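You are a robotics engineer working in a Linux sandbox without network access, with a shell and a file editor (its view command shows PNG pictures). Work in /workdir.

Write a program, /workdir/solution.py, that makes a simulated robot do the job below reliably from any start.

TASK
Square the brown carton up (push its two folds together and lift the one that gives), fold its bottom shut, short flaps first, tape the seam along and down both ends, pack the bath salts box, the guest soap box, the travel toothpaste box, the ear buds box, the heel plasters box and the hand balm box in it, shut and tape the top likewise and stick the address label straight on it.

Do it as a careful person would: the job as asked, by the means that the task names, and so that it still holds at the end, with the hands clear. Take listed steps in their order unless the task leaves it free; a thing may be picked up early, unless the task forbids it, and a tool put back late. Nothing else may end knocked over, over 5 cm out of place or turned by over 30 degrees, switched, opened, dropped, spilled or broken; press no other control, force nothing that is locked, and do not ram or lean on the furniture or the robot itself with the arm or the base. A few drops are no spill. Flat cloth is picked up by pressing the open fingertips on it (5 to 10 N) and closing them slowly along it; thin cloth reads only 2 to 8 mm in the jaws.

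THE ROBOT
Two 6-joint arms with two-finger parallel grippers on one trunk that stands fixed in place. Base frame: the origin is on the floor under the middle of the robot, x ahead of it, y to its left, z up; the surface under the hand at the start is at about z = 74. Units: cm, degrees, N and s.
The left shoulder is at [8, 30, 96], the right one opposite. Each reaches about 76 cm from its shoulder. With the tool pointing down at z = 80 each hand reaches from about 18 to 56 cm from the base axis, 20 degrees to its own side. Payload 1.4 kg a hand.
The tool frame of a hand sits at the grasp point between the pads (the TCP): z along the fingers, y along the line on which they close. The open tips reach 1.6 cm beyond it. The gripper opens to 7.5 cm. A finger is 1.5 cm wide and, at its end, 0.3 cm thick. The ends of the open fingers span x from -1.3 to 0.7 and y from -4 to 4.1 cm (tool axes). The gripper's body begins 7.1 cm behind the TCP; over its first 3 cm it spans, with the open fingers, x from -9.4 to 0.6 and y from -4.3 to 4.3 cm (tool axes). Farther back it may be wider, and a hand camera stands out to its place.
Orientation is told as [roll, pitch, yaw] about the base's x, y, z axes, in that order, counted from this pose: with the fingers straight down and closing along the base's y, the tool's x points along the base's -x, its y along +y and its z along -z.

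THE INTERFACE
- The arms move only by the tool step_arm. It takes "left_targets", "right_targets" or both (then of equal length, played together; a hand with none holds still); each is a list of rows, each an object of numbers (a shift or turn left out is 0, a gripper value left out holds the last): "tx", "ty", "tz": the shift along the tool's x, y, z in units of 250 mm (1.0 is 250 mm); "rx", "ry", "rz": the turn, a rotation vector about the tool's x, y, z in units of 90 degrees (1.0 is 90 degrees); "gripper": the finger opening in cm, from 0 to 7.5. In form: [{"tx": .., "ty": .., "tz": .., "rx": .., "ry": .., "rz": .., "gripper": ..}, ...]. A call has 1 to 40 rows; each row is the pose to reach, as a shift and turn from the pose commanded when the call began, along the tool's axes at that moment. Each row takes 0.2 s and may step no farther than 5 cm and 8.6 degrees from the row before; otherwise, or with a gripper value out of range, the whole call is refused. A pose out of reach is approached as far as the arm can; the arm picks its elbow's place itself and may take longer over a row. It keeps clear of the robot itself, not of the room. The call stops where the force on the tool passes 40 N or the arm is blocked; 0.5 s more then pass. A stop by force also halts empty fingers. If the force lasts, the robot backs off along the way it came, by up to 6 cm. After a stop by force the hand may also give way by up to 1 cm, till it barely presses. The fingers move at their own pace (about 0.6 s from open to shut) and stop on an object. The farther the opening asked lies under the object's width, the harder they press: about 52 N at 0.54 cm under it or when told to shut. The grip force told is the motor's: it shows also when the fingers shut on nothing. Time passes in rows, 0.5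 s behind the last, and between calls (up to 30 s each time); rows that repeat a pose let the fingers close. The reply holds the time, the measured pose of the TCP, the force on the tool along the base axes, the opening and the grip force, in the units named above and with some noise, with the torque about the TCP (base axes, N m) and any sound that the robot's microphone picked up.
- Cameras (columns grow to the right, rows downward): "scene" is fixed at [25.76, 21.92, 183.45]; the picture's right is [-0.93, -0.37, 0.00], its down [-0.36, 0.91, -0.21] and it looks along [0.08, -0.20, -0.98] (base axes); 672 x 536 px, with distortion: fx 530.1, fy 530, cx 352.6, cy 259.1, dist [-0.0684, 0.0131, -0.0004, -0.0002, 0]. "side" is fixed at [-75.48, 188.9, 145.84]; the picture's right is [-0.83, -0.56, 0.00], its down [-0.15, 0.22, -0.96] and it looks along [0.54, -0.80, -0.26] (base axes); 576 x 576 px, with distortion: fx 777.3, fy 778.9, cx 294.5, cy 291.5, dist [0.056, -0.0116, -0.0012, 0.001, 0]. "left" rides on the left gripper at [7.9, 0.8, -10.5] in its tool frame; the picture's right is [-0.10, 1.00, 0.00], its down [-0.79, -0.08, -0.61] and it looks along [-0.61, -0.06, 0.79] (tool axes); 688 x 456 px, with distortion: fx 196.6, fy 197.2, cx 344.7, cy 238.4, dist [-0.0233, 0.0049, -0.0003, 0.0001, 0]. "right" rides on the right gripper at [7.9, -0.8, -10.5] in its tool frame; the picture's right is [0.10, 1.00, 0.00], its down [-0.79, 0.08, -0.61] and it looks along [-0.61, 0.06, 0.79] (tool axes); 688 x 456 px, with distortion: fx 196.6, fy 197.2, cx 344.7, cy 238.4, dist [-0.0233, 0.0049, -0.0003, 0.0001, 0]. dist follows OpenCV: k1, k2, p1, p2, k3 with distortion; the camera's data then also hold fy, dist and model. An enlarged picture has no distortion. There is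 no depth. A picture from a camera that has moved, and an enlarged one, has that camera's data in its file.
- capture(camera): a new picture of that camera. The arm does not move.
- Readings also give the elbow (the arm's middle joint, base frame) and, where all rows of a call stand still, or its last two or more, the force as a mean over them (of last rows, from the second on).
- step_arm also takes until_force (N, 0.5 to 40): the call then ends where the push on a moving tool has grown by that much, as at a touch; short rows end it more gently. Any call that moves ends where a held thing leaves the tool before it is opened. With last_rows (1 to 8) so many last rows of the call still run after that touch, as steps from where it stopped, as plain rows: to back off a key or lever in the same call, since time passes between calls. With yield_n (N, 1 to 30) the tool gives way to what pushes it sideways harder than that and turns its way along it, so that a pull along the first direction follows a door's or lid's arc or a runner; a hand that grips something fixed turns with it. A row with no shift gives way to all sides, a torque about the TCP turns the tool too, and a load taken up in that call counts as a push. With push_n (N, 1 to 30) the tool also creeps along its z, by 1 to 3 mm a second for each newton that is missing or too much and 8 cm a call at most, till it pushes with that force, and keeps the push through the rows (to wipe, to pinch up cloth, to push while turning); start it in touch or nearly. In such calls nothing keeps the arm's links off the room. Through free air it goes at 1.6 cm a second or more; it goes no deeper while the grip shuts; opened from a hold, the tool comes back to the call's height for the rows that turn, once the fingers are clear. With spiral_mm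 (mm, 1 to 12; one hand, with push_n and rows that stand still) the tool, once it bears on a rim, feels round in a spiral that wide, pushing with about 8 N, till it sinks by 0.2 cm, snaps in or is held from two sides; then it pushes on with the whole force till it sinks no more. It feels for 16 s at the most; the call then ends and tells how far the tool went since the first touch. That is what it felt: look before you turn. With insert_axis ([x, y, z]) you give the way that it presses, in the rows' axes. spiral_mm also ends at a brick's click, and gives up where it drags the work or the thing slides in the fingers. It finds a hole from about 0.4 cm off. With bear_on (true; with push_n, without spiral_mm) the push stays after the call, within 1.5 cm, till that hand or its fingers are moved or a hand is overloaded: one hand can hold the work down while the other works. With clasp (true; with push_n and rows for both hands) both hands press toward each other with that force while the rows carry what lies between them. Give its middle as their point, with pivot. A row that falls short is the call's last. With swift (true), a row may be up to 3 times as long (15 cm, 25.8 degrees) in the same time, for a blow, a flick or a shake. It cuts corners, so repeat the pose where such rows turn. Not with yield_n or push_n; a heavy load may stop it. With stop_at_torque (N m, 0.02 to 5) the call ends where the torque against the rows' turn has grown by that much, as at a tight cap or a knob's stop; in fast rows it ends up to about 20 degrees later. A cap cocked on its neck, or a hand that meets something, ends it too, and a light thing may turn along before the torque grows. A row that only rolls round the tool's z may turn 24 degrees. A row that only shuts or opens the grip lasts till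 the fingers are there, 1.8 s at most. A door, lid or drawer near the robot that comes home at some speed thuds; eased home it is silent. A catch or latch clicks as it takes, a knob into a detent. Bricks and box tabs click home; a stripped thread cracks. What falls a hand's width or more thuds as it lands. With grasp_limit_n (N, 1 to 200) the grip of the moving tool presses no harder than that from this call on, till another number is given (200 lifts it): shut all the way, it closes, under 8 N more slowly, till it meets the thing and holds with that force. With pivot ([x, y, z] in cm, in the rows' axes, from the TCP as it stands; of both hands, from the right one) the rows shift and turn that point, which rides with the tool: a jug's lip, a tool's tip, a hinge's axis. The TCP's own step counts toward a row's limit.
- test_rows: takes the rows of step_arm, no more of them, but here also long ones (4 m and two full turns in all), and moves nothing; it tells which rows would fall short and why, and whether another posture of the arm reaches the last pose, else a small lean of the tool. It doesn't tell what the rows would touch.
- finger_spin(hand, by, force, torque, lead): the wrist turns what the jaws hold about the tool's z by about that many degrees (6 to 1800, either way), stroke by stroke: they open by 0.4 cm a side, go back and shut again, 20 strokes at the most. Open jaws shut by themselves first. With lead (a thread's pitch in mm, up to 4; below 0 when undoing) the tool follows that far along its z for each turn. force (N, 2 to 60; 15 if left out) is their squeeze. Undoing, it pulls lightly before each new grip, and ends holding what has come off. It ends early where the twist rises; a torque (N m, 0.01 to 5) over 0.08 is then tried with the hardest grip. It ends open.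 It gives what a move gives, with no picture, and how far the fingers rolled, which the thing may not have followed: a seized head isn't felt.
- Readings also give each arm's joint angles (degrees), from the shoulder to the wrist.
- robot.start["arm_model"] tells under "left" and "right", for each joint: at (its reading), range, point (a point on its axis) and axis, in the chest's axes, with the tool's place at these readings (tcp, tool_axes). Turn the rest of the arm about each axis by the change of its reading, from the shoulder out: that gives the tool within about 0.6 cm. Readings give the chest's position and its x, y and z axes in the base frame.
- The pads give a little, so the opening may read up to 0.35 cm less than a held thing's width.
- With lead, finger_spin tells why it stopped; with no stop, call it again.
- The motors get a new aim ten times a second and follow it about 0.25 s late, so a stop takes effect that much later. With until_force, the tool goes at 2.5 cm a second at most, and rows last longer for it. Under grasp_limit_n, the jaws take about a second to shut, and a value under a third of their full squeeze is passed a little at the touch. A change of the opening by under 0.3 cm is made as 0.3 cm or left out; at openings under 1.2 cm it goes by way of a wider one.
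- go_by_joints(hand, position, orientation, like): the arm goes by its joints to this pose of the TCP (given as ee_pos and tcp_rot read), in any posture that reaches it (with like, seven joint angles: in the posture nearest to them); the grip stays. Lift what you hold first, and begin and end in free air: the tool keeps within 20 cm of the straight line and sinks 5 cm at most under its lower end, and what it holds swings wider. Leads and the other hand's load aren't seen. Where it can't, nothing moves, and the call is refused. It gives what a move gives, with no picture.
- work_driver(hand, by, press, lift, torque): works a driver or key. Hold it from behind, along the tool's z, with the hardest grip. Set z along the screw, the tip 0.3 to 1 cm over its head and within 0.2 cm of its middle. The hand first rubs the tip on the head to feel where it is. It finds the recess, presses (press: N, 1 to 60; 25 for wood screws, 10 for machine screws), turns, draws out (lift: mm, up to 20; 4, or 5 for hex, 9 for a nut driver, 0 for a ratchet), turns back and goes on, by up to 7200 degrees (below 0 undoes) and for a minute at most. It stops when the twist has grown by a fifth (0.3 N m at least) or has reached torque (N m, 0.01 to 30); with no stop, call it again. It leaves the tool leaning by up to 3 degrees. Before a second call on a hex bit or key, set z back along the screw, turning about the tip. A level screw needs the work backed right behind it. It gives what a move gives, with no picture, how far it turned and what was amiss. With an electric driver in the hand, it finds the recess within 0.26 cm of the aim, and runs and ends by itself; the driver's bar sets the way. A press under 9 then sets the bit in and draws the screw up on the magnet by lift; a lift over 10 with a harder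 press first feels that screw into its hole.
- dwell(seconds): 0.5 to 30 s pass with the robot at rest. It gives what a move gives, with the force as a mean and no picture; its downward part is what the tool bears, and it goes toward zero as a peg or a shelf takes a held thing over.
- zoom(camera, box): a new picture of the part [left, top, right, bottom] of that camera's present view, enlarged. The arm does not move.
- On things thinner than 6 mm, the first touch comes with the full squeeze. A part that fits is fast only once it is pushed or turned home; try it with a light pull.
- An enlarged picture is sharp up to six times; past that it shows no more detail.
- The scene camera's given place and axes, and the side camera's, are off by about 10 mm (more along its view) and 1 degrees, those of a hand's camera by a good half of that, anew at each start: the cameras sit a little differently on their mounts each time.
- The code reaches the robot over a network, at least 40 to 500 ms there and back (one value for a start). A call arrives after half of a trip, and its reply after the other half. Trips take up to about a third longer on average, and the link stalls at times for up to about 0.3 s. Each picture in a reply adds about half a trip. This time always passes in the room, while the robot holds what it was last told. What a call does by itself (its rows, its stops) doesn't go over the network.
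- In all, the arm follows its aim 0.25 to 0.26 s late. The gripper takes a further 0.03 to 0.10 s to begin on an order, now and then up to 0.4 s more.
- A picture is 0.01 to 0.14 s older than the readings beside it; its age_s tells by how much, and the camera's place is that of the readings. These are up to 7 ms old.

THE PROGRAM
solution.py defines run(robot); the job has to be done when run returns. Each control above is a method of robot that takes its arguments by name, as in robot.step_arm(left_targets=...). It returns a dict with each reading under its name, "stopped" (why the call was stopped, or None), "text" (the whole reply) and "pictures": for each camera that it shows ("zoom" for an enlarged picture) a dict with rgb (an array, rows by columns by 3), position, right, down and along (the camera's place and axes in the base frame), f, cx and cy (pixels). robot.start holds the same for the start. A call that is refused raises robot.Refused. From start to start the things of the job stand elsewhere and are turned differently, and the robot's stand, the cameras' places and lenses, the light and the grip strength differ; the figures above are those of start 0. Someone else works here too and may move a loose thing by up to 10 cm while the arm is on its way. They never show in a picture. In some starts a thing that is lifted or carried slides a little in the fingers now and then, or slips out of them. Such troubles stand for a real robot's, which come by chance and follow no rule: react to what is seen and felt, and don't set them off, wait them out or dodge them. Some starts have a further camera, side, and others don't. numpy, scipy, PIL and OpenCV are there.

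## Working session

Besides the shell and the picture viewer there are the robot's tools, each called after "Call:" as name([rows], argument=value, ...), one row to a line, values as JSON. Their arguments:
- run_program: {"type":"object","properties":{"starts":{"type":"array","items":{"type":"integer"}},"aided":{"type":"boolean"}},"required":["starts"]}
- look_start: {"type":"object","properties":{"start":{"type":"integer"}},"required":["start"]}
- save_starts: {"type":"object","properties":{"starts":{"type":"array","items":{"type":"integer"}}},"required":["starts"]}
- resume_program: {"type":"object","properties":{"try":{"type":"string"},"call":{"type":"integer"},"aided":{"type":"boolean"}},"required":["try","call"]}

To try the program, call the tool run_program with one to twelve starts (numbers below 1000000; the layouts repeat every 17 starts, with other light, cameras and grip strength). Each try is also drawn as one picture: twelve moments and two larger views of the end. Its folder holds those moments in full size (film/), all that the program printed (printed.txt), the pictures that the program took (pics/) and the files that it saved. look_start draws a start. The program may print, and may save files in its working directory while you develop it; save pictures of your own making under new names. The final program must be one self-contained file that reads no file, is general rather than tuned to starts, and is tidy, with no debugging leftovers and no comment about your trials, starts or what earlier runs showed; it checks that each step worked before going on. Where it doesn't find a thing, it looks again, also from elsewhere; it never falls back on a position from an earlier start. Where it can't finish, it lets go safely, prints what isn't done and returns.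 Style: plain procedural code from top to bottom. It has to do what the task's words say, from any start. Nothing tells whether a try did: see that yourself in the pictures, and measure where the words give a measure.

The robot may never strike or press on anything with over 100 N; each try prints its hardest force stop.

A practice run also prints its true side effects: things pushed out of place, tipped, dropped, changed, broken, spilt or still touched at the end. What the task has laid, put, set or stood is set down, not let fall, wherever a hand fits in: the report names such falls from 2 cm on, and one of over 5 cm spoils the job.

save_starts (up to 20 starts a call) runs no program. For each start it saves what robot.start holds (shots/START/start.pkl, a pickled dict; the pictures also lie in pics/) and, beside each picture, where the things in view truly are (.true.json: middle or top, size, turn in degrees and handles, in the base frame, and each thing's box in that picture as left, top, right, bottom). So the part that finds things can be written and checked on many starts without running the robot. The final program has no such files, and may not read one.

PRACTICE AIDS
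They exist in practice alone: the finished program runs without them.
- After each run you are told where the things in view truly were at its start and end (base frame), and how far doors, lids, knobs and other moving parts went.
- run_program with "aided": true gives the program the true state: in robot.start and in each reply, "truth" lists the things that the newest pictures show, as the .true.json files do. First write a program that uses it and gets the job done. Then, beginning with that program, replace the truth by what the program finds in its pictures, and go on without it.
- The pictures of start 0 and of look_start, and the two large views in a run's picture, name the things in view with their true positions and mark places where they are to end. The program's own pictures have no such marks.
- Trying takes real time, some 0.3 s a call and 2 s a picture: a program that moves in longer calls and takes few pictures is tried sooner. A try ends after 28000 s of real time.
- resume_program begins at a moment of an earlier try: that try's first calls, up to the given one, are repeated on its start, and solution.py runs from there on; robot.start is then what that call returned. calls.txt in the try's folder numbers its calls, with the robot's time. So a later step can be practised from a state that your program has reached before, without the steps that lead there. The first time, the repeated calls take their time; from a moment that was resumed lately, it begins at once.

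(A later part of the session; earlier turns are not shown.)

View /workdir/tmp/a.png

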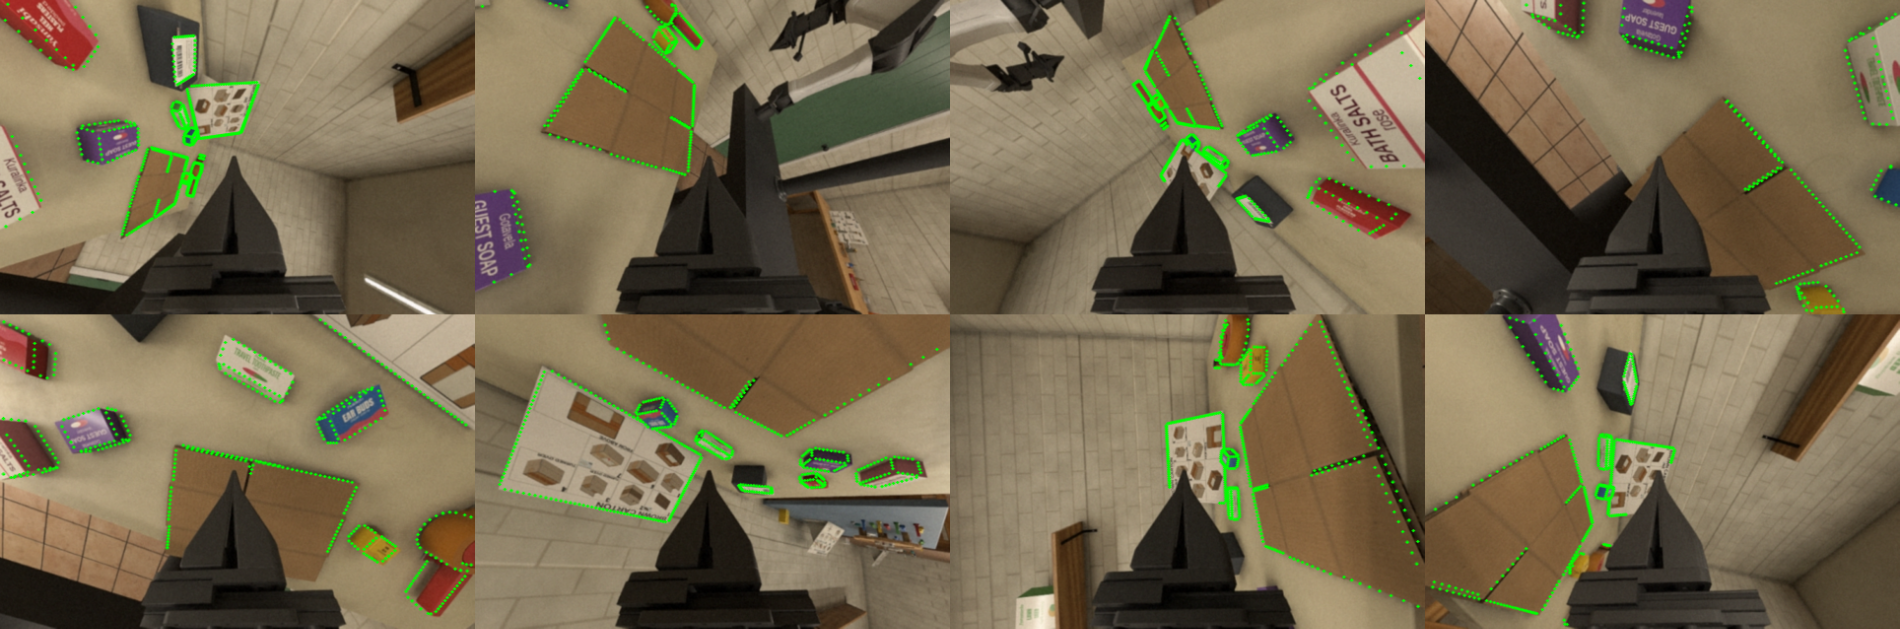

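```bash
cd /workdir && ls && wc -l src/*.py && cat build.py && cat src/kin.py src/motion.py
```

```text
build.py
exp
old
pics
runs
shots
solution.py
src
start0
tmp
tools
  250 src/dev.py
  149 src/find.py
  279 src/fold.py
  172 src/kin.py
  213 src/motion.py
  203 src/pack.py
  123 src/plan.py
  324 src/see.py
  132 src/shapes.py
  130 src/tape.py
   95 src/turn.py
 2070 total
#!/usr/bin/env python3
"""build.py exp.py [checkpoint.pkl] -> solution.py (dev build)"""
import sys, os, pickle, base64
parts = [p.strip() for p in open('src/ORDER').read().split()]
src = ''.join(open(f'src/{p}.py').read() for p in parts) + open('src/dev.py').read()
resume = 'None'
if len(sys.argv) > 2:
    raw = open(sys.argv[2], 'rb').read()
    n = pickle.loads(raw)[0]
    print('resume', os.path.dirname(sys.argv[2]), 'call', n)
    resume = f'__import__("base64").b64decode({base64.b64encode(raw)!r})'
src += '\n\n' + open(sys.argv[1]).read()
src += f'''

def run(robot):
    resume = {resume}
    dev_begin(robot, resume)
    if not resume:
        dev_cams(robot)
    try:
        main()
    except Exception:
        traceback.print_exc(file=__import__("sys").stdout)
    checkpoint("end")
'''
open('solution.py', 'w').write(src)
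compile(src, 'solution.py', 'exec')
import functools
import itertools
import math
from types import SimpleNamespace

import cv2
import numpy as np
from scipy import ndimage
from scipy.optimize import least_squares
from scipy.spatial.transform import Rotation

# ---------------------------------------------------------------- geometry and the arms' kinematics
# A pose is a pair of place and axes. Most functions take one value or a whole array of them.

HANDS = ("left", "right")
SIDE = {"left": 1.0, "right": -1.0}
TABLE = 74.0
X, Y, Z = np.eye(3)
TOOL_DOWN = np.diag([-1.0, 1.0, -1.0])
WRIST_TO_TCP = np.array([4.4, 0.0, 16.635])
JOINT_LOW = np.array([-140.0, -88.0, 22.0, -88.0, -88.0, -118.0])
JOINT_HIGH = np.array([140.0, 118.0, 175.0, 88.0, 88.0, 118.0])
JOINT_STIFFNESS = np.array([80.0, 80.0, 80.0, 11.0, 11.0, 11.0])
JOINT_LAG = np.array([0.24, 0.55, 0.55, 0.5, 0.45, 0.4])


def vec(*parts):
    return np.stack(np.broadcast_arrays(*parts), -1).astype(float)


def norm(v):
    return np.linalg.norm(v, axis=-1)


def unit(v):
    return v / norm(v)[..., None]


def apply(R, v):
    return (R @ v[..., None])[..., 0]


def transposed(R):
    return np.swapaxes(R, -1, -2)


def cos_sin(degrees):
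    return np.cos(np.radians(degrees)), np.sin(np.radians(degrees))


def toward(heading):
    return vec(*cos_sin(heading), 0)


def heading_of(direction):
    return np.degrees(np.arctan2(direction[..., 1], direction[..., 0]))


def wrap(degrees, period=360.0):
    return (degrees + period / 2) % period - period / 2


def turn(axis, degrees):
    x, y, z = axis / math.sqrt(axis @ axis)
    K = np.array([[0, -z, y], [z, 0, -x], [-y, x, 0]])
    angle = np.radians(degrees)[..., None, None]
    return np.eye(3) + np.sin(angle) * K + (1 - np.cos(angle)) * (K @ K)


def rotvec(R):
    return Rotation.from_matrix(R).as_rotvec()


def from_rotvec(v):
    return Rotation.from_rotvec(v).as_matrix()


def angle_between(A, B):
    return np.degrees(np.arccos(np.clip(((A * B).sum((-1, -2)) - 1) / 2, -1, 1)))


def axes_of(x, y, z):
    return np.stack(np.broadcast_arrays(x, y, z), -1)


def compose(a, b):
    """Pose b, given in the frame of pose a."""
    return a[0] + apply(a[1], b[0]), a[1] @ b[1]


def invert(a):
    return -apply(transposed(a[1]), a[0]), transposed(a[1])


def point_of(pose, point):
    return pose[0] + apply(pose[1], point)


def shifted(pose, by):
    return (pose[0] + by, *pose[1:])


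def grid(*ranges):
    """One array for each range, which together hold all their combinations."""
    return [part.ravel().astype(float) for part in np.meshgrid(*ranges)]


def pick(pose, k):
    return tuple(part[k] for part in pose)


def rpy(roll, pitch, yaw):
    return turn(Z, yaw) @ turn(Y, pitch) @ turn(X, roll) @ TOOL_DOWN


def tool(along, closing):
    """Tool axes with the fingers along one direction and closing along the other."""
    z = unit(along)
    y = unit(closing - z * (z * closing).sum(-1, keepdims=True))
    return axes_of(np.cross(y, z), y, z)


def aim(heading, lean, roll=0.0):
    """Tool axes leaning from straight down toward a heading, rolled about the fingers."""
    return turn(Z, heading) @ turn(Y, -lean) @ TOOL_DOWN @ turn(Z, roll)


def arm_base(hand):
    return np.array([6.0, 30.0 * SIDE[hand], 96.0])


def arm_chain(hand, q):
    """Places of shoulder, elbow, bend of the forearm, wrist, wrist centre and TCP, and the tool's axes."""
    q = np.moveaxis(q, -1, 0)
    A = turn(Z, q[0])
    fore, last = A @ turn(Y, q[1] + q[2] - 90), A @ turn(Y, q[1] + q[2] + q[3] - 180)
    shoulder = arm_base(hand) + A @ (2.0 * X)
    elbow = shoulder + A @ turn(Y, q[1]) @ (26.4 * Z)
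    wrist = elbow + fore @ (24.5 * X + 6.0 * Z)
    centre = wrist - last @ (7.4 * Z)
    R = last @ turn(X, -q[4]) @ turn(Z, -q[5]) @ TOOL_DOWN
    return [shoulder, elbow, elbow + fore @ (6.0 * X + 6.0 * Z), wrist, centre, centre + R @ WRIST_TO_TCP], R


def forward(hand, q):
    points, R = arm_chain(hand, q)
    return points[-1], R


def inverse(hand, p, R):
    """Joint angles for a pose of the TCP; the stretched arm's where it is too far."""
    c = p - R @ WRIST_TO_TCP - arm_base(hand)
    heading = heading_of(c)
    M = turn(Z, -heading) @ R @ TOOL_DOWN
    pitch = np.arctan2(M[..., 0, 2], M[..., 2, 2])
    swing = np.arcsin(np.clip(M[..., 1, 2], -1, 1))
    roll = np.arctan2(-M[..., 1, 0], M[..., 1, 1])
    r = norm(c[..., :2]) - 2.0 + 7.4 * np.sin(pitch)
    h = c[..., 2] + 7.4 * np.cos(pitch)
    upper, fore = 26.4, math.hypot(24.5, 6.0)
    bend = np.arccos(np.clip((r * r + h * h - upper ** 2 - fore ** 2) / (2 * upper * fore), -1, 1))
    lift = np.arctan2(r, h) - np.arctan2(fore * np.sin(bend), upper + fore * np.cos(bend))
    elbow = bend + math.atan2(6.0, 24.5)
    return np.degrees(vec(np.radians(heading), lift, elbow, pitch + math.pi - lift - elbow, swing, roll))


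def jacobian(hand, q):
    """Rows for the six joints: the TCP's way (m) and turn for a radian of each."""
    (shoulder, elbow, _, wrist, centre, p), R = arm_chain(hand, q)
    A = turn(Z, q[0])
    axes = np.array([Z, A @ Y, A @ Y, A @ Y, -A @ turn(Y, q[1] + q[2] + q[3] - 180) @ X, R @ Z])
    return np.hstack([np.cross(axes, p - np.array([arm_base(hand), shoulder, elbow, wrist, centre, centre])) / 100, axes])


# ---------------------------------------------------------------- moving the arms

class State:
    """What the program knows: the robot, its last readings and what has been measured."""


S = State()


class Trouble(Exception):
    """A step did not work."""


def begin(robot):
    S.robot = robot
    S.now = robot.start
    S.flaw = {hand: np.zeros(18) for hand in HANDS}
    S.sent = {hand: read_pose(hand) for hand in HANDS}
    S.lead = {hand: np.zeros(6) for hand in HANDS}
    S.unsure = set()
    S.goal, S.load, S.carried, S.pose, S.blocks, S.flaps = {}, {}, {}, {}, {}, {}
    S.shear = 2.0


def other(hand):
    return HANDS[hand == "left"]


def read_pose(hand):
    return np.array(S.now[hand + "_ee_pos"], float), rpy(*S.now[hand + "_tcp_rot"])


def sag(q):
    """How far the arm's weight bends the joints beyond their readings."""
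    upper, fore, last = np.radians(np.moveaxis(np.cumsum(q[..., 1:4], -1), -1, 0))
    swing = np.radians(q[..., 4])
    return vec(0, 0.49 * np.sin(upper) + 0.37 * np.sin(fore - 0.24), 0, 0.64 * np.sin(last), 0.47 * np.cos(last) * np.sin(swing), 0)


def true_base(hand, flaw):
    """A flaw holds six joint offsets, the camera mount's shift and turn, and the arm base's; the base's told place
    makes up for most of what the offsets would shift a hand that points down."""
    return arm_base(hand) + flaw[12:15] + 0.43 * (flaw[2] + flaw[3]) * X, from_rotvec(np.radians(flaw[15:18] - 0.9 * Y))


def pose_at(hand, q, flaw=None):
    """Where the tool truly is at these joint readings."""
    flaw = S.flaw[hand] if flaw is None else flaw
    (p, R), (base, tilt) = forward(hand, q + sag(q) + flaw[:6]), true_base(hand, flaw)
    return base + (p - arm_base(hand)) @ tilt.T, tilt @ R


def joints_at(hand, pose):
    """The joint readings that put the tool truly at this pose."""
    base, tilt = true_base(hand, S.flaw[hand])
    q = inverse(hand, arm_base(hand) + (pose[0] - base) @ tilt, tilt.T @ pose[1]) - S.flaw[hand][:6]
    return q - sag(q)


def wrench(push, lever):
    return np.r_[push, np.cross(lever, push) / 100]


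def placed(point, R, offset, push=np.zeros(3)):
    """The pose that puts a point riding with the tool at a place, where it exerts a force."""
    return point - R @ offset, R, wrench(push, R @ offset)


def pushing(pose, push):
    return pose[0], pose[1], wrench(push, np.zeros(3))


def joints_to_send(hand, pose):
    """The joint angles to ask for a true pose; its third part, if any, is a force and torque to exert there."""
    q = joints_at(hand, pose)
    effort = pose[2] if len(pose) > 2 else np.zeros(6)
    if hand in S.load:
        weight, centre = S.load[hand]
        effort = effort + wrench(weight * Z, pose[1] @ centre)
    return q + np.degrees(jacobian(hand, q) @ effort / JOINT_STIFFNESS)


def joint_slack(q):
    """Degrees left before the nearest joint's end; below zero where a pose is out of reach."""
    return np.minimum(q - JOINT_LOW, JOINT_HIGH - q).min(-1)


def slack(hand, pose):
    return joint_slack(joints_at(hand, pose))


def where(hand):
    return pose_at(hand, inverse(hand, *read_pose(hand)))


def aimed(hand):
    return S.goal.get(hand) or pose_at(hand, inverse(hand, *S.sent[hand]))


def gap(hand):
    return S.now[hand + "_finger_gap"]


def force(hand):
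    return np.array(S.now[hand + "_ft_force"], float)


def between(a, b, t):
    """The pose a fraction t of the way from pose a to pose b."""
    push = sum(share * pose[2] for share, pose in ((1 - t, a), (t, b)) if len(pose) > 2)
    return a[0] + t * (b[0] - a[0]), a[1] @ from_rotvec(t * rotvec(a[1].T @ b[1])), push + np.zeros(6)


def rows_between(pairs, step, swing):
    """How many rows it takes to get from the first to the second pose of all these pairs."""
    count = max(max(norm(b[0] - a[0]) / step, angle_between(a[1], b[1]) / swing) for a, b in pairs)
    return max(1, math.ceil(count - 1e-6))


def as_row(origin, pose):
    shift = origin[1].T @ (pose[0] - origin[0]) / 25.0
    spin = rotvec(origin[1].T @ pose[1]) / (math.pi / 2)
    return dict(zip(("tx", "ty", "tz", "rx", "ry", "rz"), map(float, (*shift, *spin))))


def move(left=None, right=None, step=2.0, swing=6.0, grip=None, hold=0, **options):
    """Lead the hands through lists of true poses; true if nothing stopped them.

    Each joint's aim runs ahead by what its friction would hold it back."""
    paths = {hand: path for hand, path in (("left", left), ("right", right)) if path}
    if any(slack(hand, pose) < -4 for hand, path in paths.items() for pose in path):
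        raise Trouble("a place is out of reach")
    last = {hand: aimed(hand) for hand in paths}
    joints = {hand: joints_to_send(hand, last[hand]) for hand in paths}
    rows = []
    for k in range(max(len(path) for path in paths.values())):
        goal = {hand: path[min(k, len(path) - 1)] for hand, path in paths.items()}
        count = rows_between([(forward(h, joints[h]), forward(h, joints_to_send(h, goal[h]))) for h in paths], step, swing)
        for i in range(count):
            rows.append({})
            for hand in paths:
                q = joints_to_send(hand, between(last[hand], goal[hand], (i + 1) / count))
                S.lead[hand] = np.clip(S.lead[hand] + 2 * (q - joints[hand]), -JOINT_LAG, JOINT_LAG)
                joints[hand], rows[-1][hand] = q, forward(hand, q + S.lead[hand])
        last = goal
    S.goal.update(last)
    return play(rows + rows[-1:] * hold, grip, **options)


def play(rows, grip=None, **options):
    """Send rows of poses, as the motors read them, in as few calls as they allow."""
    hands, queue = list(rows[0]), []
    for before, row in zip([S.sent] + rows, rows):
        count = rows_between([(before[hand], row[hand]) for hand in hands], 4.8, 8.3)
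        queue += [{hand: between(before[hand], row[hand], (i + 1) / count)[:2] for hand in hands} for i in range(count)]
    while queue:
        part = list(itertools.takewhile(lambda row: all(angle_between(S.sent[h][1], row[h][1]) < 150 for h in hands), queue[:40]))
        queue = queue[len(part):]
        call = {hand + "_targets": [as_row(S.sent[hand], row[hand]) for row in part] for hand in hands}
        for hand, opening in (grip or {}).items():
            call[hand + "_targets"][0]["gripper"] = float(opening)
        S.now = S.robot.step_arm(**call, **options)
        if S.now["stopped"] or "as far as the arm can" in S.now["text"]:
            for hand in hands:
                way = [S.sent[hand]] + [row[hand] for row in part]
                S.sent[hand] = read_pose(hand) if "the measured one" in S.now["text"] else nearest_on(way, read_pose(hand))
                S.goal.pop(hand, None)
                S.unsure.add(hand)
            return False
        S.sent.update(part[-1])
    return True


def reset_aim(hand):
    """After a stop it is not known just where the motors aim; in free air, tell them anew."""
    p, R = S.sent[hand]
    angles = Rotation.from_matrix(R @ TOOL_DOWN).as_euler("xyz", degrees=True)
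    try:
        S.now = S.robot.go_by_joints(hand=hand, position=list(map(float, p)), orientation=list(map(float, angles)))
        S.unsure.discard(hand)
    except S.robot.Refused:
        pass


def nearest_on(path, pose):
    """The pose on a path that lies nearest to the given one."""
    options = [between(a, b, t)[:2] for a, b in zip(path, path[1:]) for t in np.linspace(0, 1, 11)]
    return min(options, key=lambda o: norm(o[0] - pose[0]) + 0.1 * angle_between(o[1], pose[1]))


def fingers(rows=4, **openings):
    options = {key: openings.pop(key) for key in list(openings) if key not in HANDS}
    return play([{hand: S.sent[hand] for hand in openings}] * rows, openings, **options)


def rest(seconds=0.5):
    S.now = S.robot.dwell(seconds=seconds)


def settle(tolerance=0.15, **goals):
    """Make up for what the soft joints fall short of these poses, in free air."""
    for _ in range(3):
        paths = {}
        for hand, goal in goals.items():
            p, R = where(hand)
            if norm(goal[0] - p) > tolerance or angle_between(goal[1], R) > 6 * tolerance:
                sent = aimed(hand)
                paths[hand] = [(sent[0] + 0.7 * (goal[0] - p), from_rotvec(0.7 * rotvec(goal[1] @ R.T)) @ sent[1])]
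        if not paths:
            return
        move(**paths)
```

```bash
cd /workdir && cat src/see.py
```

```text
# ---------------------------------------------------------------- pictures

# Colours against the table's: log red/green, log green/blue, log brightness, and the spreads of hue and of brightness.
PALETTE = [("table", 0.0, 0.01, -0.08, 0.04, 0.2), ("table", 0.02, 0.05, -0.5, 0.05, 0.25), ("floor", 0.24, 0.0, -0.45, 0.06, 0.4),
           ("dark", -0.07, -0.18, -1.3, 0.09, 0.4), ("white", -0.05, -0.12, 0.15, 0.04, 0.2),
           ("brown", 0.16, 0.17, -0.4, 0.05, 0.3), ("brown", 0.24, 0.28, -1.1, 0.07, 0.4), ("tape", 0.45, 0.65, -0.7, 0.13, 0.4),
           ("red", 1.1, -0.12, -1.4, 0.2, 0.5), ("pink", 0.58, -0.22, -0.75, 0.12, 0.45), ("purple", 0.23, -0.66, -0.85, 0.12, 0.45),
           ("blue", -0.5, -0.55, -0.75, 0.13, 0.45), ("yellow", 0.14, 1.0, -0.3, 0.16, 0.4), ("green", -0.28, 0.22, -0.45, 0.12, 0.45)]
COARSE = 170
PIXEL_ERROR, EDGE_ERROR = 1.2, 0.15


def told_pose(picture):
    return np.array(picture["position"], float), axes_of(*(unit(np.array(picture[key], float)) for key in ("right", "down", "along")))


def lens_of(picture):
    return np.array([[picture["f"], 0, picture["cx"]], [0, picture.get("fy", picture["f"]), picture["cy"]], [0, 0, 1]], float)


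def begin_seeing():
    """Note where the cameras are told to sit: the scene camera in the room, the others on their hands."""
    S.wide = {camera: S.robot.start["pictures"][camera] for camera in ("scene",) + HANDS}
    S.mount = {camera: told_pose(picture) for camera, picture in S.wide.items()}
    S.mount.update({hand: compose(invert(read_pose(hand)), S.mount[hand]) for hand in HANDS})
    S.flaw["scene"], S.white, S.former = np.zeros(6), {}, {}


def true_mount(camera, change=0.0):
    flaw = (S.flaw[camera] + change)[0 if camera == "scene" else 6:]
    return compose(S.mount[camera], (flaw[:3], from_rotvec(np.radians(flaw[3:6]))))


def camera_pose(camera, q, change=0.0):
    mount = true_mount(camera, change)
    return mount if camera == "scene" else compose(pose_at(camera, q, S.flaw[camera] + change), mount)


def view_pose(view, changes={}):
    flaw = (S.flaw[view.camera] + changes.get(view.camera, 0.0)).tobytes()
    if view.placed[0] != flaw:
        view.placed = flaw, camera_pose(view.camera, view.q, changes.get(view.camera, 0.0))
    return view.placed[1]


def project(lens, pose, points):
    """Pixel places and depths of points."""
    seen = (points - pose[0]) @ pose[1]
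    depth = np.maximum(seen[..., 2], 1.0)
    return seen[..., :2] / depth[..., None] * lens.diagonal()[:2] + lens[:2, 2], depth


def rays(lens, pose, pixels):
    return unit(vec(pixels[..., 0], pixels[..., 1], 1) @ np.linalg.inv(lens).T @ pose[1].T)


def hues(logs):
    return vec(logs[..., 0] - logs[..., 1], logs[..., 1] - logs[..., 2], logs[..., 1])


def behind_arms(eye, directions):
    """Which of these rays the robot's arms stop."""
    balls = np.vstack([body_balls(hand, where(hand), riding(hand)) for hand in HANDS])
    distance = norm(balls[:, :3] - eye)
    balls, distance = balls[distance > 6.5], distance[distance > 6.5]
    cone = np.sqrt(1 - np.minimum((balls[:, 3] + 0.3 + 0.015 * distance) / distance, 0.95) ** 2)
    return (directions @ unit(balls[:, :3] - eye).T > cone).any(-1)


def table_colour(colours, guess):
    """The commonest colour near a guess, or the guess if there is little of it."""
    colour = np.median(colours[colours[:, 1] > np.median(colours[:, 1])], 0) if guess is None else guess
    for _ in range(5):
        weights = np.exp(-((hues(colours - colour) / (0.04, 0.04, 0.3)) ** 2).sum(1) / 2) + 1e-9
        if weights.sum() < 100:
            break
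        colour = np.average(colours, 0, weights)
    return colour


def make_view(camera, picture):
    """A picture made ready for fitting: its edges, and coarse maps of its colours and of what the arms leave free."""
    rgb, lens = picture["rgb"], lens_of(picture)
    if "dist" in picture:
        rgb = cv2.undistort(rgb, lens, np.array(picture["dist"], float))
    q = None if camera == "scene" else inverse(camera, *compose(told_pose(picture), invert(S.mount[camera])))
    view = SimpleNamespace(camera=camera, q=q, placed=[None], shares={}, lens=lens, rgb=cv2.GaussianBlur(rgb.astype(np.float32), (0, 0), 0.6) + 8)
    scale = COARSE / max(rgb.shape[:2])
    small = cv2.resize(np.log(view.rgb), None, fx=scale, fy=scale, interpolation=cv2.INTER_AREA)
    view.coarse = np.array([[scale, 0, scale / 2 - 0.5], [0, scale, scale / 2 - 0.5], [0, 0, 1]]) @ lens
    pose = view_pose(view)
    view.rays = rays(view.coarse, pose, vec(*np.indices(small.shape[:2])[::-1]))
    view.free = ~behind_arms(pose[0], view.rays)
    spots = pose[0] + view.rays * (TABLE - pose[0][2]) / np.minimum(view.rays[..., 2:], -0.01)
    on_table = view.free & (abs(spots[..., :2] - (48, 0)) < (14, 60)).all(-1)
    if "dist" in picture:
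        S.white[camera] = table_colour(small[on_table], S.white.get(camera, S.white.get("scene")))
    entries = np.array([entry[1:] for entry in PALETTE])
    spreads = entries[:, (3, 3, 4)]
    cost = (((hues(small - S.white[camera])[..., None, :] - entries[:, :3]) / spreads) ** 2).sum(-1) / 2 + np.log(spreads).sum(1)
    odds = np.exp(cost.min(-1, keepdims=True) - cost)
    view.colours = (odds / odds.sum(-1, keepdims=True)).astype(np.float32)
    return view


def shoot(camera, around=None):
    """A list with the camera's view, enlarged round some points if these are given; empty if they lie outside it."""
    if around is None:
        return [make_view(camera, S.robot.capture(camera=camera)["pictures"][camera])]
    q = None if camera == "scene" else inverse(camera, *read_pose(camera))
    pixels, depth = project(lens_of(S.wide[camera]), camera_pose(camera, q), around)
    size = np.array(S.wide[camera]["rgb"].shape[1::-1])
    middle, half = (pixels.min(0) + pixels.max(0)) / 2, np.maximum(np.ptp(pixels, axis=0) / 2, size / 12)
    low, high = np.clip([middle - half, middle + half], 0, size).astype(int)
    if (high - low).min() < 30 or depth.max() < 5:
        return []
    return [make_view(camera, S.robot.zoom(camera=camera, box=[*map(int, low), *map(int, high)])["pictures"]["zoom"])]


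def share_of(view, colours):
    """For each coarse pixel, how sure it is to have one of these colours."""
    if colours not in view.shares:
        view.shares[colours] = view.colours @ np.array([entry[0] in colours for entry in PALETTE], np.float32)
    return view.shares[colours]


# ---------------------------------------------------------------- fitting things to pictures
# A thing is a list of parts, each a block or the cylinder within one. A change of a thing holds a shift and a turn
# in the room's axes, and for the carton also changes of its shear and of its eight flaps; a camera's adds to its flaw.

FLAPS = tuple((face, end) for end in ENDS for face in SHORT_FACES + LONG_FACES)


@functools.lru_cache(64)
def carton_shape(shear, angles):
    return [one for blocks in carton_parts(dict(zip(FLAPS, angles)), shear).values() for one in blocks]


def changed(name, change):
    """A thing's pose after a change, and the carton's shear and flaps."""
    change = np.r_[change, np.zeros(15)][:15]
    pose = S.pose[name][0] + change[:3], from_rotvec(np.radians(change[3:6])) @ S.pose[name][1]
    return pose, S.shear + change[6], tuple(S.flaps.get(flap, 0.0) + more for flap, more in zip(FLAPS, change[7:]))


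def parts_of(name, changes={}):
    """Places, axes and half sizes of a thing's parts."""
    pose, *folds = changed(name, changes.get(name, 0.0))
    places, axes, halves = map(np.array, zip(*(carton_shape(*folds) if name == "carton" else THINGS[name].parts)))
    return (*compose(pose, (places, axes)), halves)


@functools.cache
def wireframe(name):
    """The corners of a thing's parts, and points along their edges with the edge's way and its two faces' normals."""
    corners, samples = [], []
    for k, (_, _, half) in enumerate(THINGS[name].parts):
        sides = 24 if k in THINGS[name].round else 4
        normals = toward(np.arange(sides) * 360 / sides)
        ring = toward((np.arange(sides) + 0.5) * 360 / sides) / cos_sin(180 / sides)[0] * half
        corners += [(k, *(corner + z * Z)) for corner in ring for z in (-half[2], half[2])]
        edges = [(ring[i - 1] + up * half, ring[i] + up * half, normals[i], up) for i in range(sides) for up in (Z, -Z)]
        edges += [(ring[i - 1] - Z * half, ring[i - 1] + Z * half, normals[i - 1], normals[i]) for i in range(sides)]
        for a, b, first, second in edges:
            count = round(norm(b - a) / 1.0)
            samples += [(k, *(a + (b - a) * (i + 1) / (count + 1)), *unit(b - a), *first, *second) for i in range(count)]
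    corners, samples = np.array(corners), np.array(samples)
    return (corners[:, 0].astype(int), corners[:, 1:]), (samples[:, 0].astype(int), *samples[:, 1:].reshape(-1, 4, 3).swapaxes(0, 1))


def corners_of(name, changes={}):
    part, points = wireframe(name)[0]
    return point_of(pick(parts_of(name, changes), part), points)


def silhouette(view, name, corners, changes={}):
    """A coarse mask of a thing, its area with what lies outside the view, and its pixels to a cm."""
    (pixels, depth), part = project(view.coarse, view_pose(view, changes), corners), wireframe(name)[0][0]
    mask, pixels = np.zeros(view.free.shape, np.uint8), (pixels * 8).astype(np.int32)
    for k in range(part[-1] + 1) if depth.max() > 3 else ():
        cv2.fillConvexPoly(mask, cv2.convexHull(pixels[part == k]), 1, shift=3)
    return mask, cv2.contourArea(cv2.convexHull(pixels)) / 64, view.coarse[0, 0] / depth.mean()


def likeness(views, name, changes={}):
    """For each view, how well a thing's colours fill its outline and end there, and how much of the outline is in sight."""
    corners, results = corners_of(name, changes), []
    for view in views:
        mask, whole, scale = silhouette(view, name, corners, changes)
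        width = 2 * max(1, round(min(1.5 * scale, 8))) + 1
        share = share_of(view, THINGS[name].colours)
        inside, ring = share[(mask > 0) & view.free], share[(cv2.dilate(mask, np.ones((width, width), np.uint8)) > mask) & view.free]
        in_sight = min(1.0, len(inside) / (whole + 1)) * min(1.0, whole / 150)
        results.append((inside.mean() - ring.mean(), in_sight) if len(inside) and len(ring) else (0, 0))
    return np.array(results).T


def outline_score(views, names, changes={}):
    return sum((quality - 0.2) @ in_sight for quality, in_sight in (likeness(views, name, changes) for name in names))


def accept(changes):
    for name, change in changes.items():
        if name in S.flaw:
            S.flaw[name] = S.flaw[name] + change
            continue
        pose, shear, angles = changed(name, change)
        if name == "carton":
            S.shear, S.flaps = shear, dict(zip(FLAPS, angles))
        note(name, pose)


def climb(score, name, steps, rounds=3):
    """Change a thing or camera by ever smaller steps, one number at a time, as long as that raises a score."""
    change = np.zeros(len(steps))
    best = score({name: change})
    for moves in [np.diag(steps)[np.nonzero(steps)] / 2 ** k for k in range(rounds)]:
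        for _ in range(8):
            before = best
            for trial in (*moves, *-moves):
                value = score({name: change + trial})
                if value > best:
                    best, change = value, change + trial
            if best == before:
                break
    accept({name: change})
    return best


def obstructed(eye, points, blocks):
    """For each point and block, whether the block lies in the way from the eye to the point."""
    places, axes, halves = blocks
    start = apply(transposed(axes), eye - places)
    way = np.einsum("nj,mjk->nmk", points - eye, axes)
    way[abs(way) < 1e-9] = 1e-9
    ends = (np.array([-1, 1])[:, None, None, None] * (halves + 0.06) - start) / way
    enter, leave = ends.min(0).max(-1), ends.max(0).min(-1)
    return (enter < leave) & (enter < 1) & (leave > 0)


def edge_points(name, changes={}):
    part, points = wireframe(name)[1][:2]
    return point_of(pick(parts_of(name, changes), part), points)


def edge_profiles(view, name, changes, reach, others):
    """For the points in sight on the outlines of a thing's parts: their numbers, the places across the edge that are
    looked at, the change of colour at each, the edge's normal and the pixels to a cm."""
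    pose, parts = view_pose(view, changes), parts_of(name, changes)
    part, points, *directions = wireframe(name)[1]
    points = point_of(pick(parts, part), points)
    way, first, second = (apply(parts[1][part], direction) for direction in directions)
    sight = points - pose[0]
    pixels, depth = project(view.lens, pose, points)
    size = np.array(view.rgb.shape[1::-1])
    faces = np.sum([(normal * sight).sum(1) < 0 for normal in (first, second)], 0)
    shown = (faces == 1) | (faces == 2) & (name in BOX_SIZES)
    k = np.nonzero(shown & (depth > 4) & (abs(pixels - size / 2) < size / 2 - 4).all(1))[0]
    column, row = (pixels[k] / size * view.free.shape[::-1]).astype(int).T
    k = k[view.free[row, column]]
    hidden = obstructed(pose[0], points[k], [np.concatenate(pair) for pair in zip(parts, others)])
    hidden[np.arange(len(k)), part[k]] = False
    k = k[~hidden.any(1)]
    along = unit(project(view.lens, pose, points[k] + 0.05 * way[k])[0] - pixels[k] + 1e-9)
    normal, scale = along[:, ::-1] * (-1, 1), view.lens[0, 0] / depth[k]
    line = pixels[k, None] + (np.maximum(reach * scale, 3.0)[:, None] * np.linspace(-1, 1, 25))[..., None] * normal[:, None]
    strip = (line + np.array([-0.25, 0, 0.25])[:, None, None, None] * (scale[:, None] * along)[:, None]).astype(np.float32)
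    colours = sum(cv2.remap(view.rgb, places, None, cv2.INTER_LINEAR, borderMode=cv2.BORDER_REPLICATE) for places in strip) if len(k) else np.ones((0, 25, 3))
    slope = ndimage.gaussian_filter1d(colours / colours.mean(1, keepdims=True), 1.2, axis=1, order=1, mode="nearest")
    return k, line, norm(hues(slope) * (6.0, 4.5, 1.5)), normal, scale


def others_than(name):
    """The blocks that may hide a thing."""
    blocks = [STAND, MAST] + [one for key, blocks in S.blocks.items() for one in blocks if key != name and not (name == "carton" and key in CARTON_PARTS)]
    return [np.array(part) for part in zip(*blocks)]


def edge_matches(view, name, changes, reach, others):
    """Where the picture has an edge near each point in sight: its number, the edge's place and normal, and its pixels to a cm."""
    k, line, contrast, normal, scale = edge_profiles(view, name, changes, reach, others)
    peaks = (contrast >= np.roll(contrast, 1, 1)) & (contrast >= np.roll(contrast, -1, 1)) & (contrast > 0.03)
    best = (peaks * contrast / (contrast + 0.15) * (1 - 0.7 * np.linspace(-1, 1, 25) ** 2))[:, 1:-1].argmax(1) + 1
    rows = np.arange(len(k))
    before, at, after = (contrast[rows, best + i] for i in (-1, 0, 1))
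    finer = np.clip(0.5 * (before - after) / np.minimum(before - 2 * at + after, -1e-9), -0.5, 0.5)
    found = line[rows, best] + finer[:, None] * (line[:, 1] - line[:, 0])
    return (*pick((k, found, normal, scale), peaks[rows, best]), len(k))


def snap_to_edges(views, names, spreads, reaches=(1.2, 0.8, 0.5, 0.35, 0.35)):
    """Fit the edges of things to those in the views. Spreads tell how far each number of a thing or camera may be off.

    Gives for each thing the share of its edges in sight that were found in their places."""
    changes = {name: np.zeros(len(spread)) for name, spread in spreads.items()}
    unknowns = [(name, k) for name, spread in spreads.items() for k in np.nonzero(spread)[0]]
    others = {name: others_than(name) for name in names}

    def misses(changes):
        points = {name: edge_points(name, changes) for name in names}
        poses = [view_pose(view, changes) for view in views]
        return np.concatenate([((project(views[i].lens, poses[i], points[name][k])[0] - found) * normal).sum(1) / scale
                               for (i, name), (k, found, normal, scale, _) in matches.items()])

    for reach in reaches:
        matches = {(i, name): edge_matches(view, name, changes, reach, others[name]) for i, view in enumerate(views) for name in names}
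        errors = np.concatenate([np.hypot(EDGE_ERROR, PIXEL_ERROR / match[3]) for match in matches.values()])
        miss = misses(changes)
        slopes = np.array([misses({**changes, name: changes[name] + 0.01 * (np.arange(len(changes[name])) == k)}) - miss for name, k in unknowns]).T / 0.01
        firmness = np.array([spreads[name][k] ** -2.0 for name, k in unknowns])
        pull = firmness * [changes[name][k] + (S.flaw[name][k] if name in S.flaw else 0) for name, k in unknowns]
        step = np.zeros(len(unknowns))
        for _ in range(4):
            weights = 1 / (errors ** 2 * (1 + ((miss + slopes @ step) / np.maximum(reach / 4, errors / 2.5)) ** 2))
            step = -np.linalg.solve(slopes.T * weights @ slopes + np.diag(firmness), slopes.T * weights @ miss + pull)
        for (name, k), more in zip(unknowns, step):
            changes[name][k] += more
    owner = np.concatenate([[name] * len(match[0]) for (_, name), match in matches.items()])
    fine = abs(misses(changes)) < 1.2 * errors
    S.debug = matches, misses(changes)
    accept(changes)
    return {name: fine[owner == name].sum() / (10 + sum(match[-1] for key, match in matches.items() if key[1] == name)) for name in names}
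```

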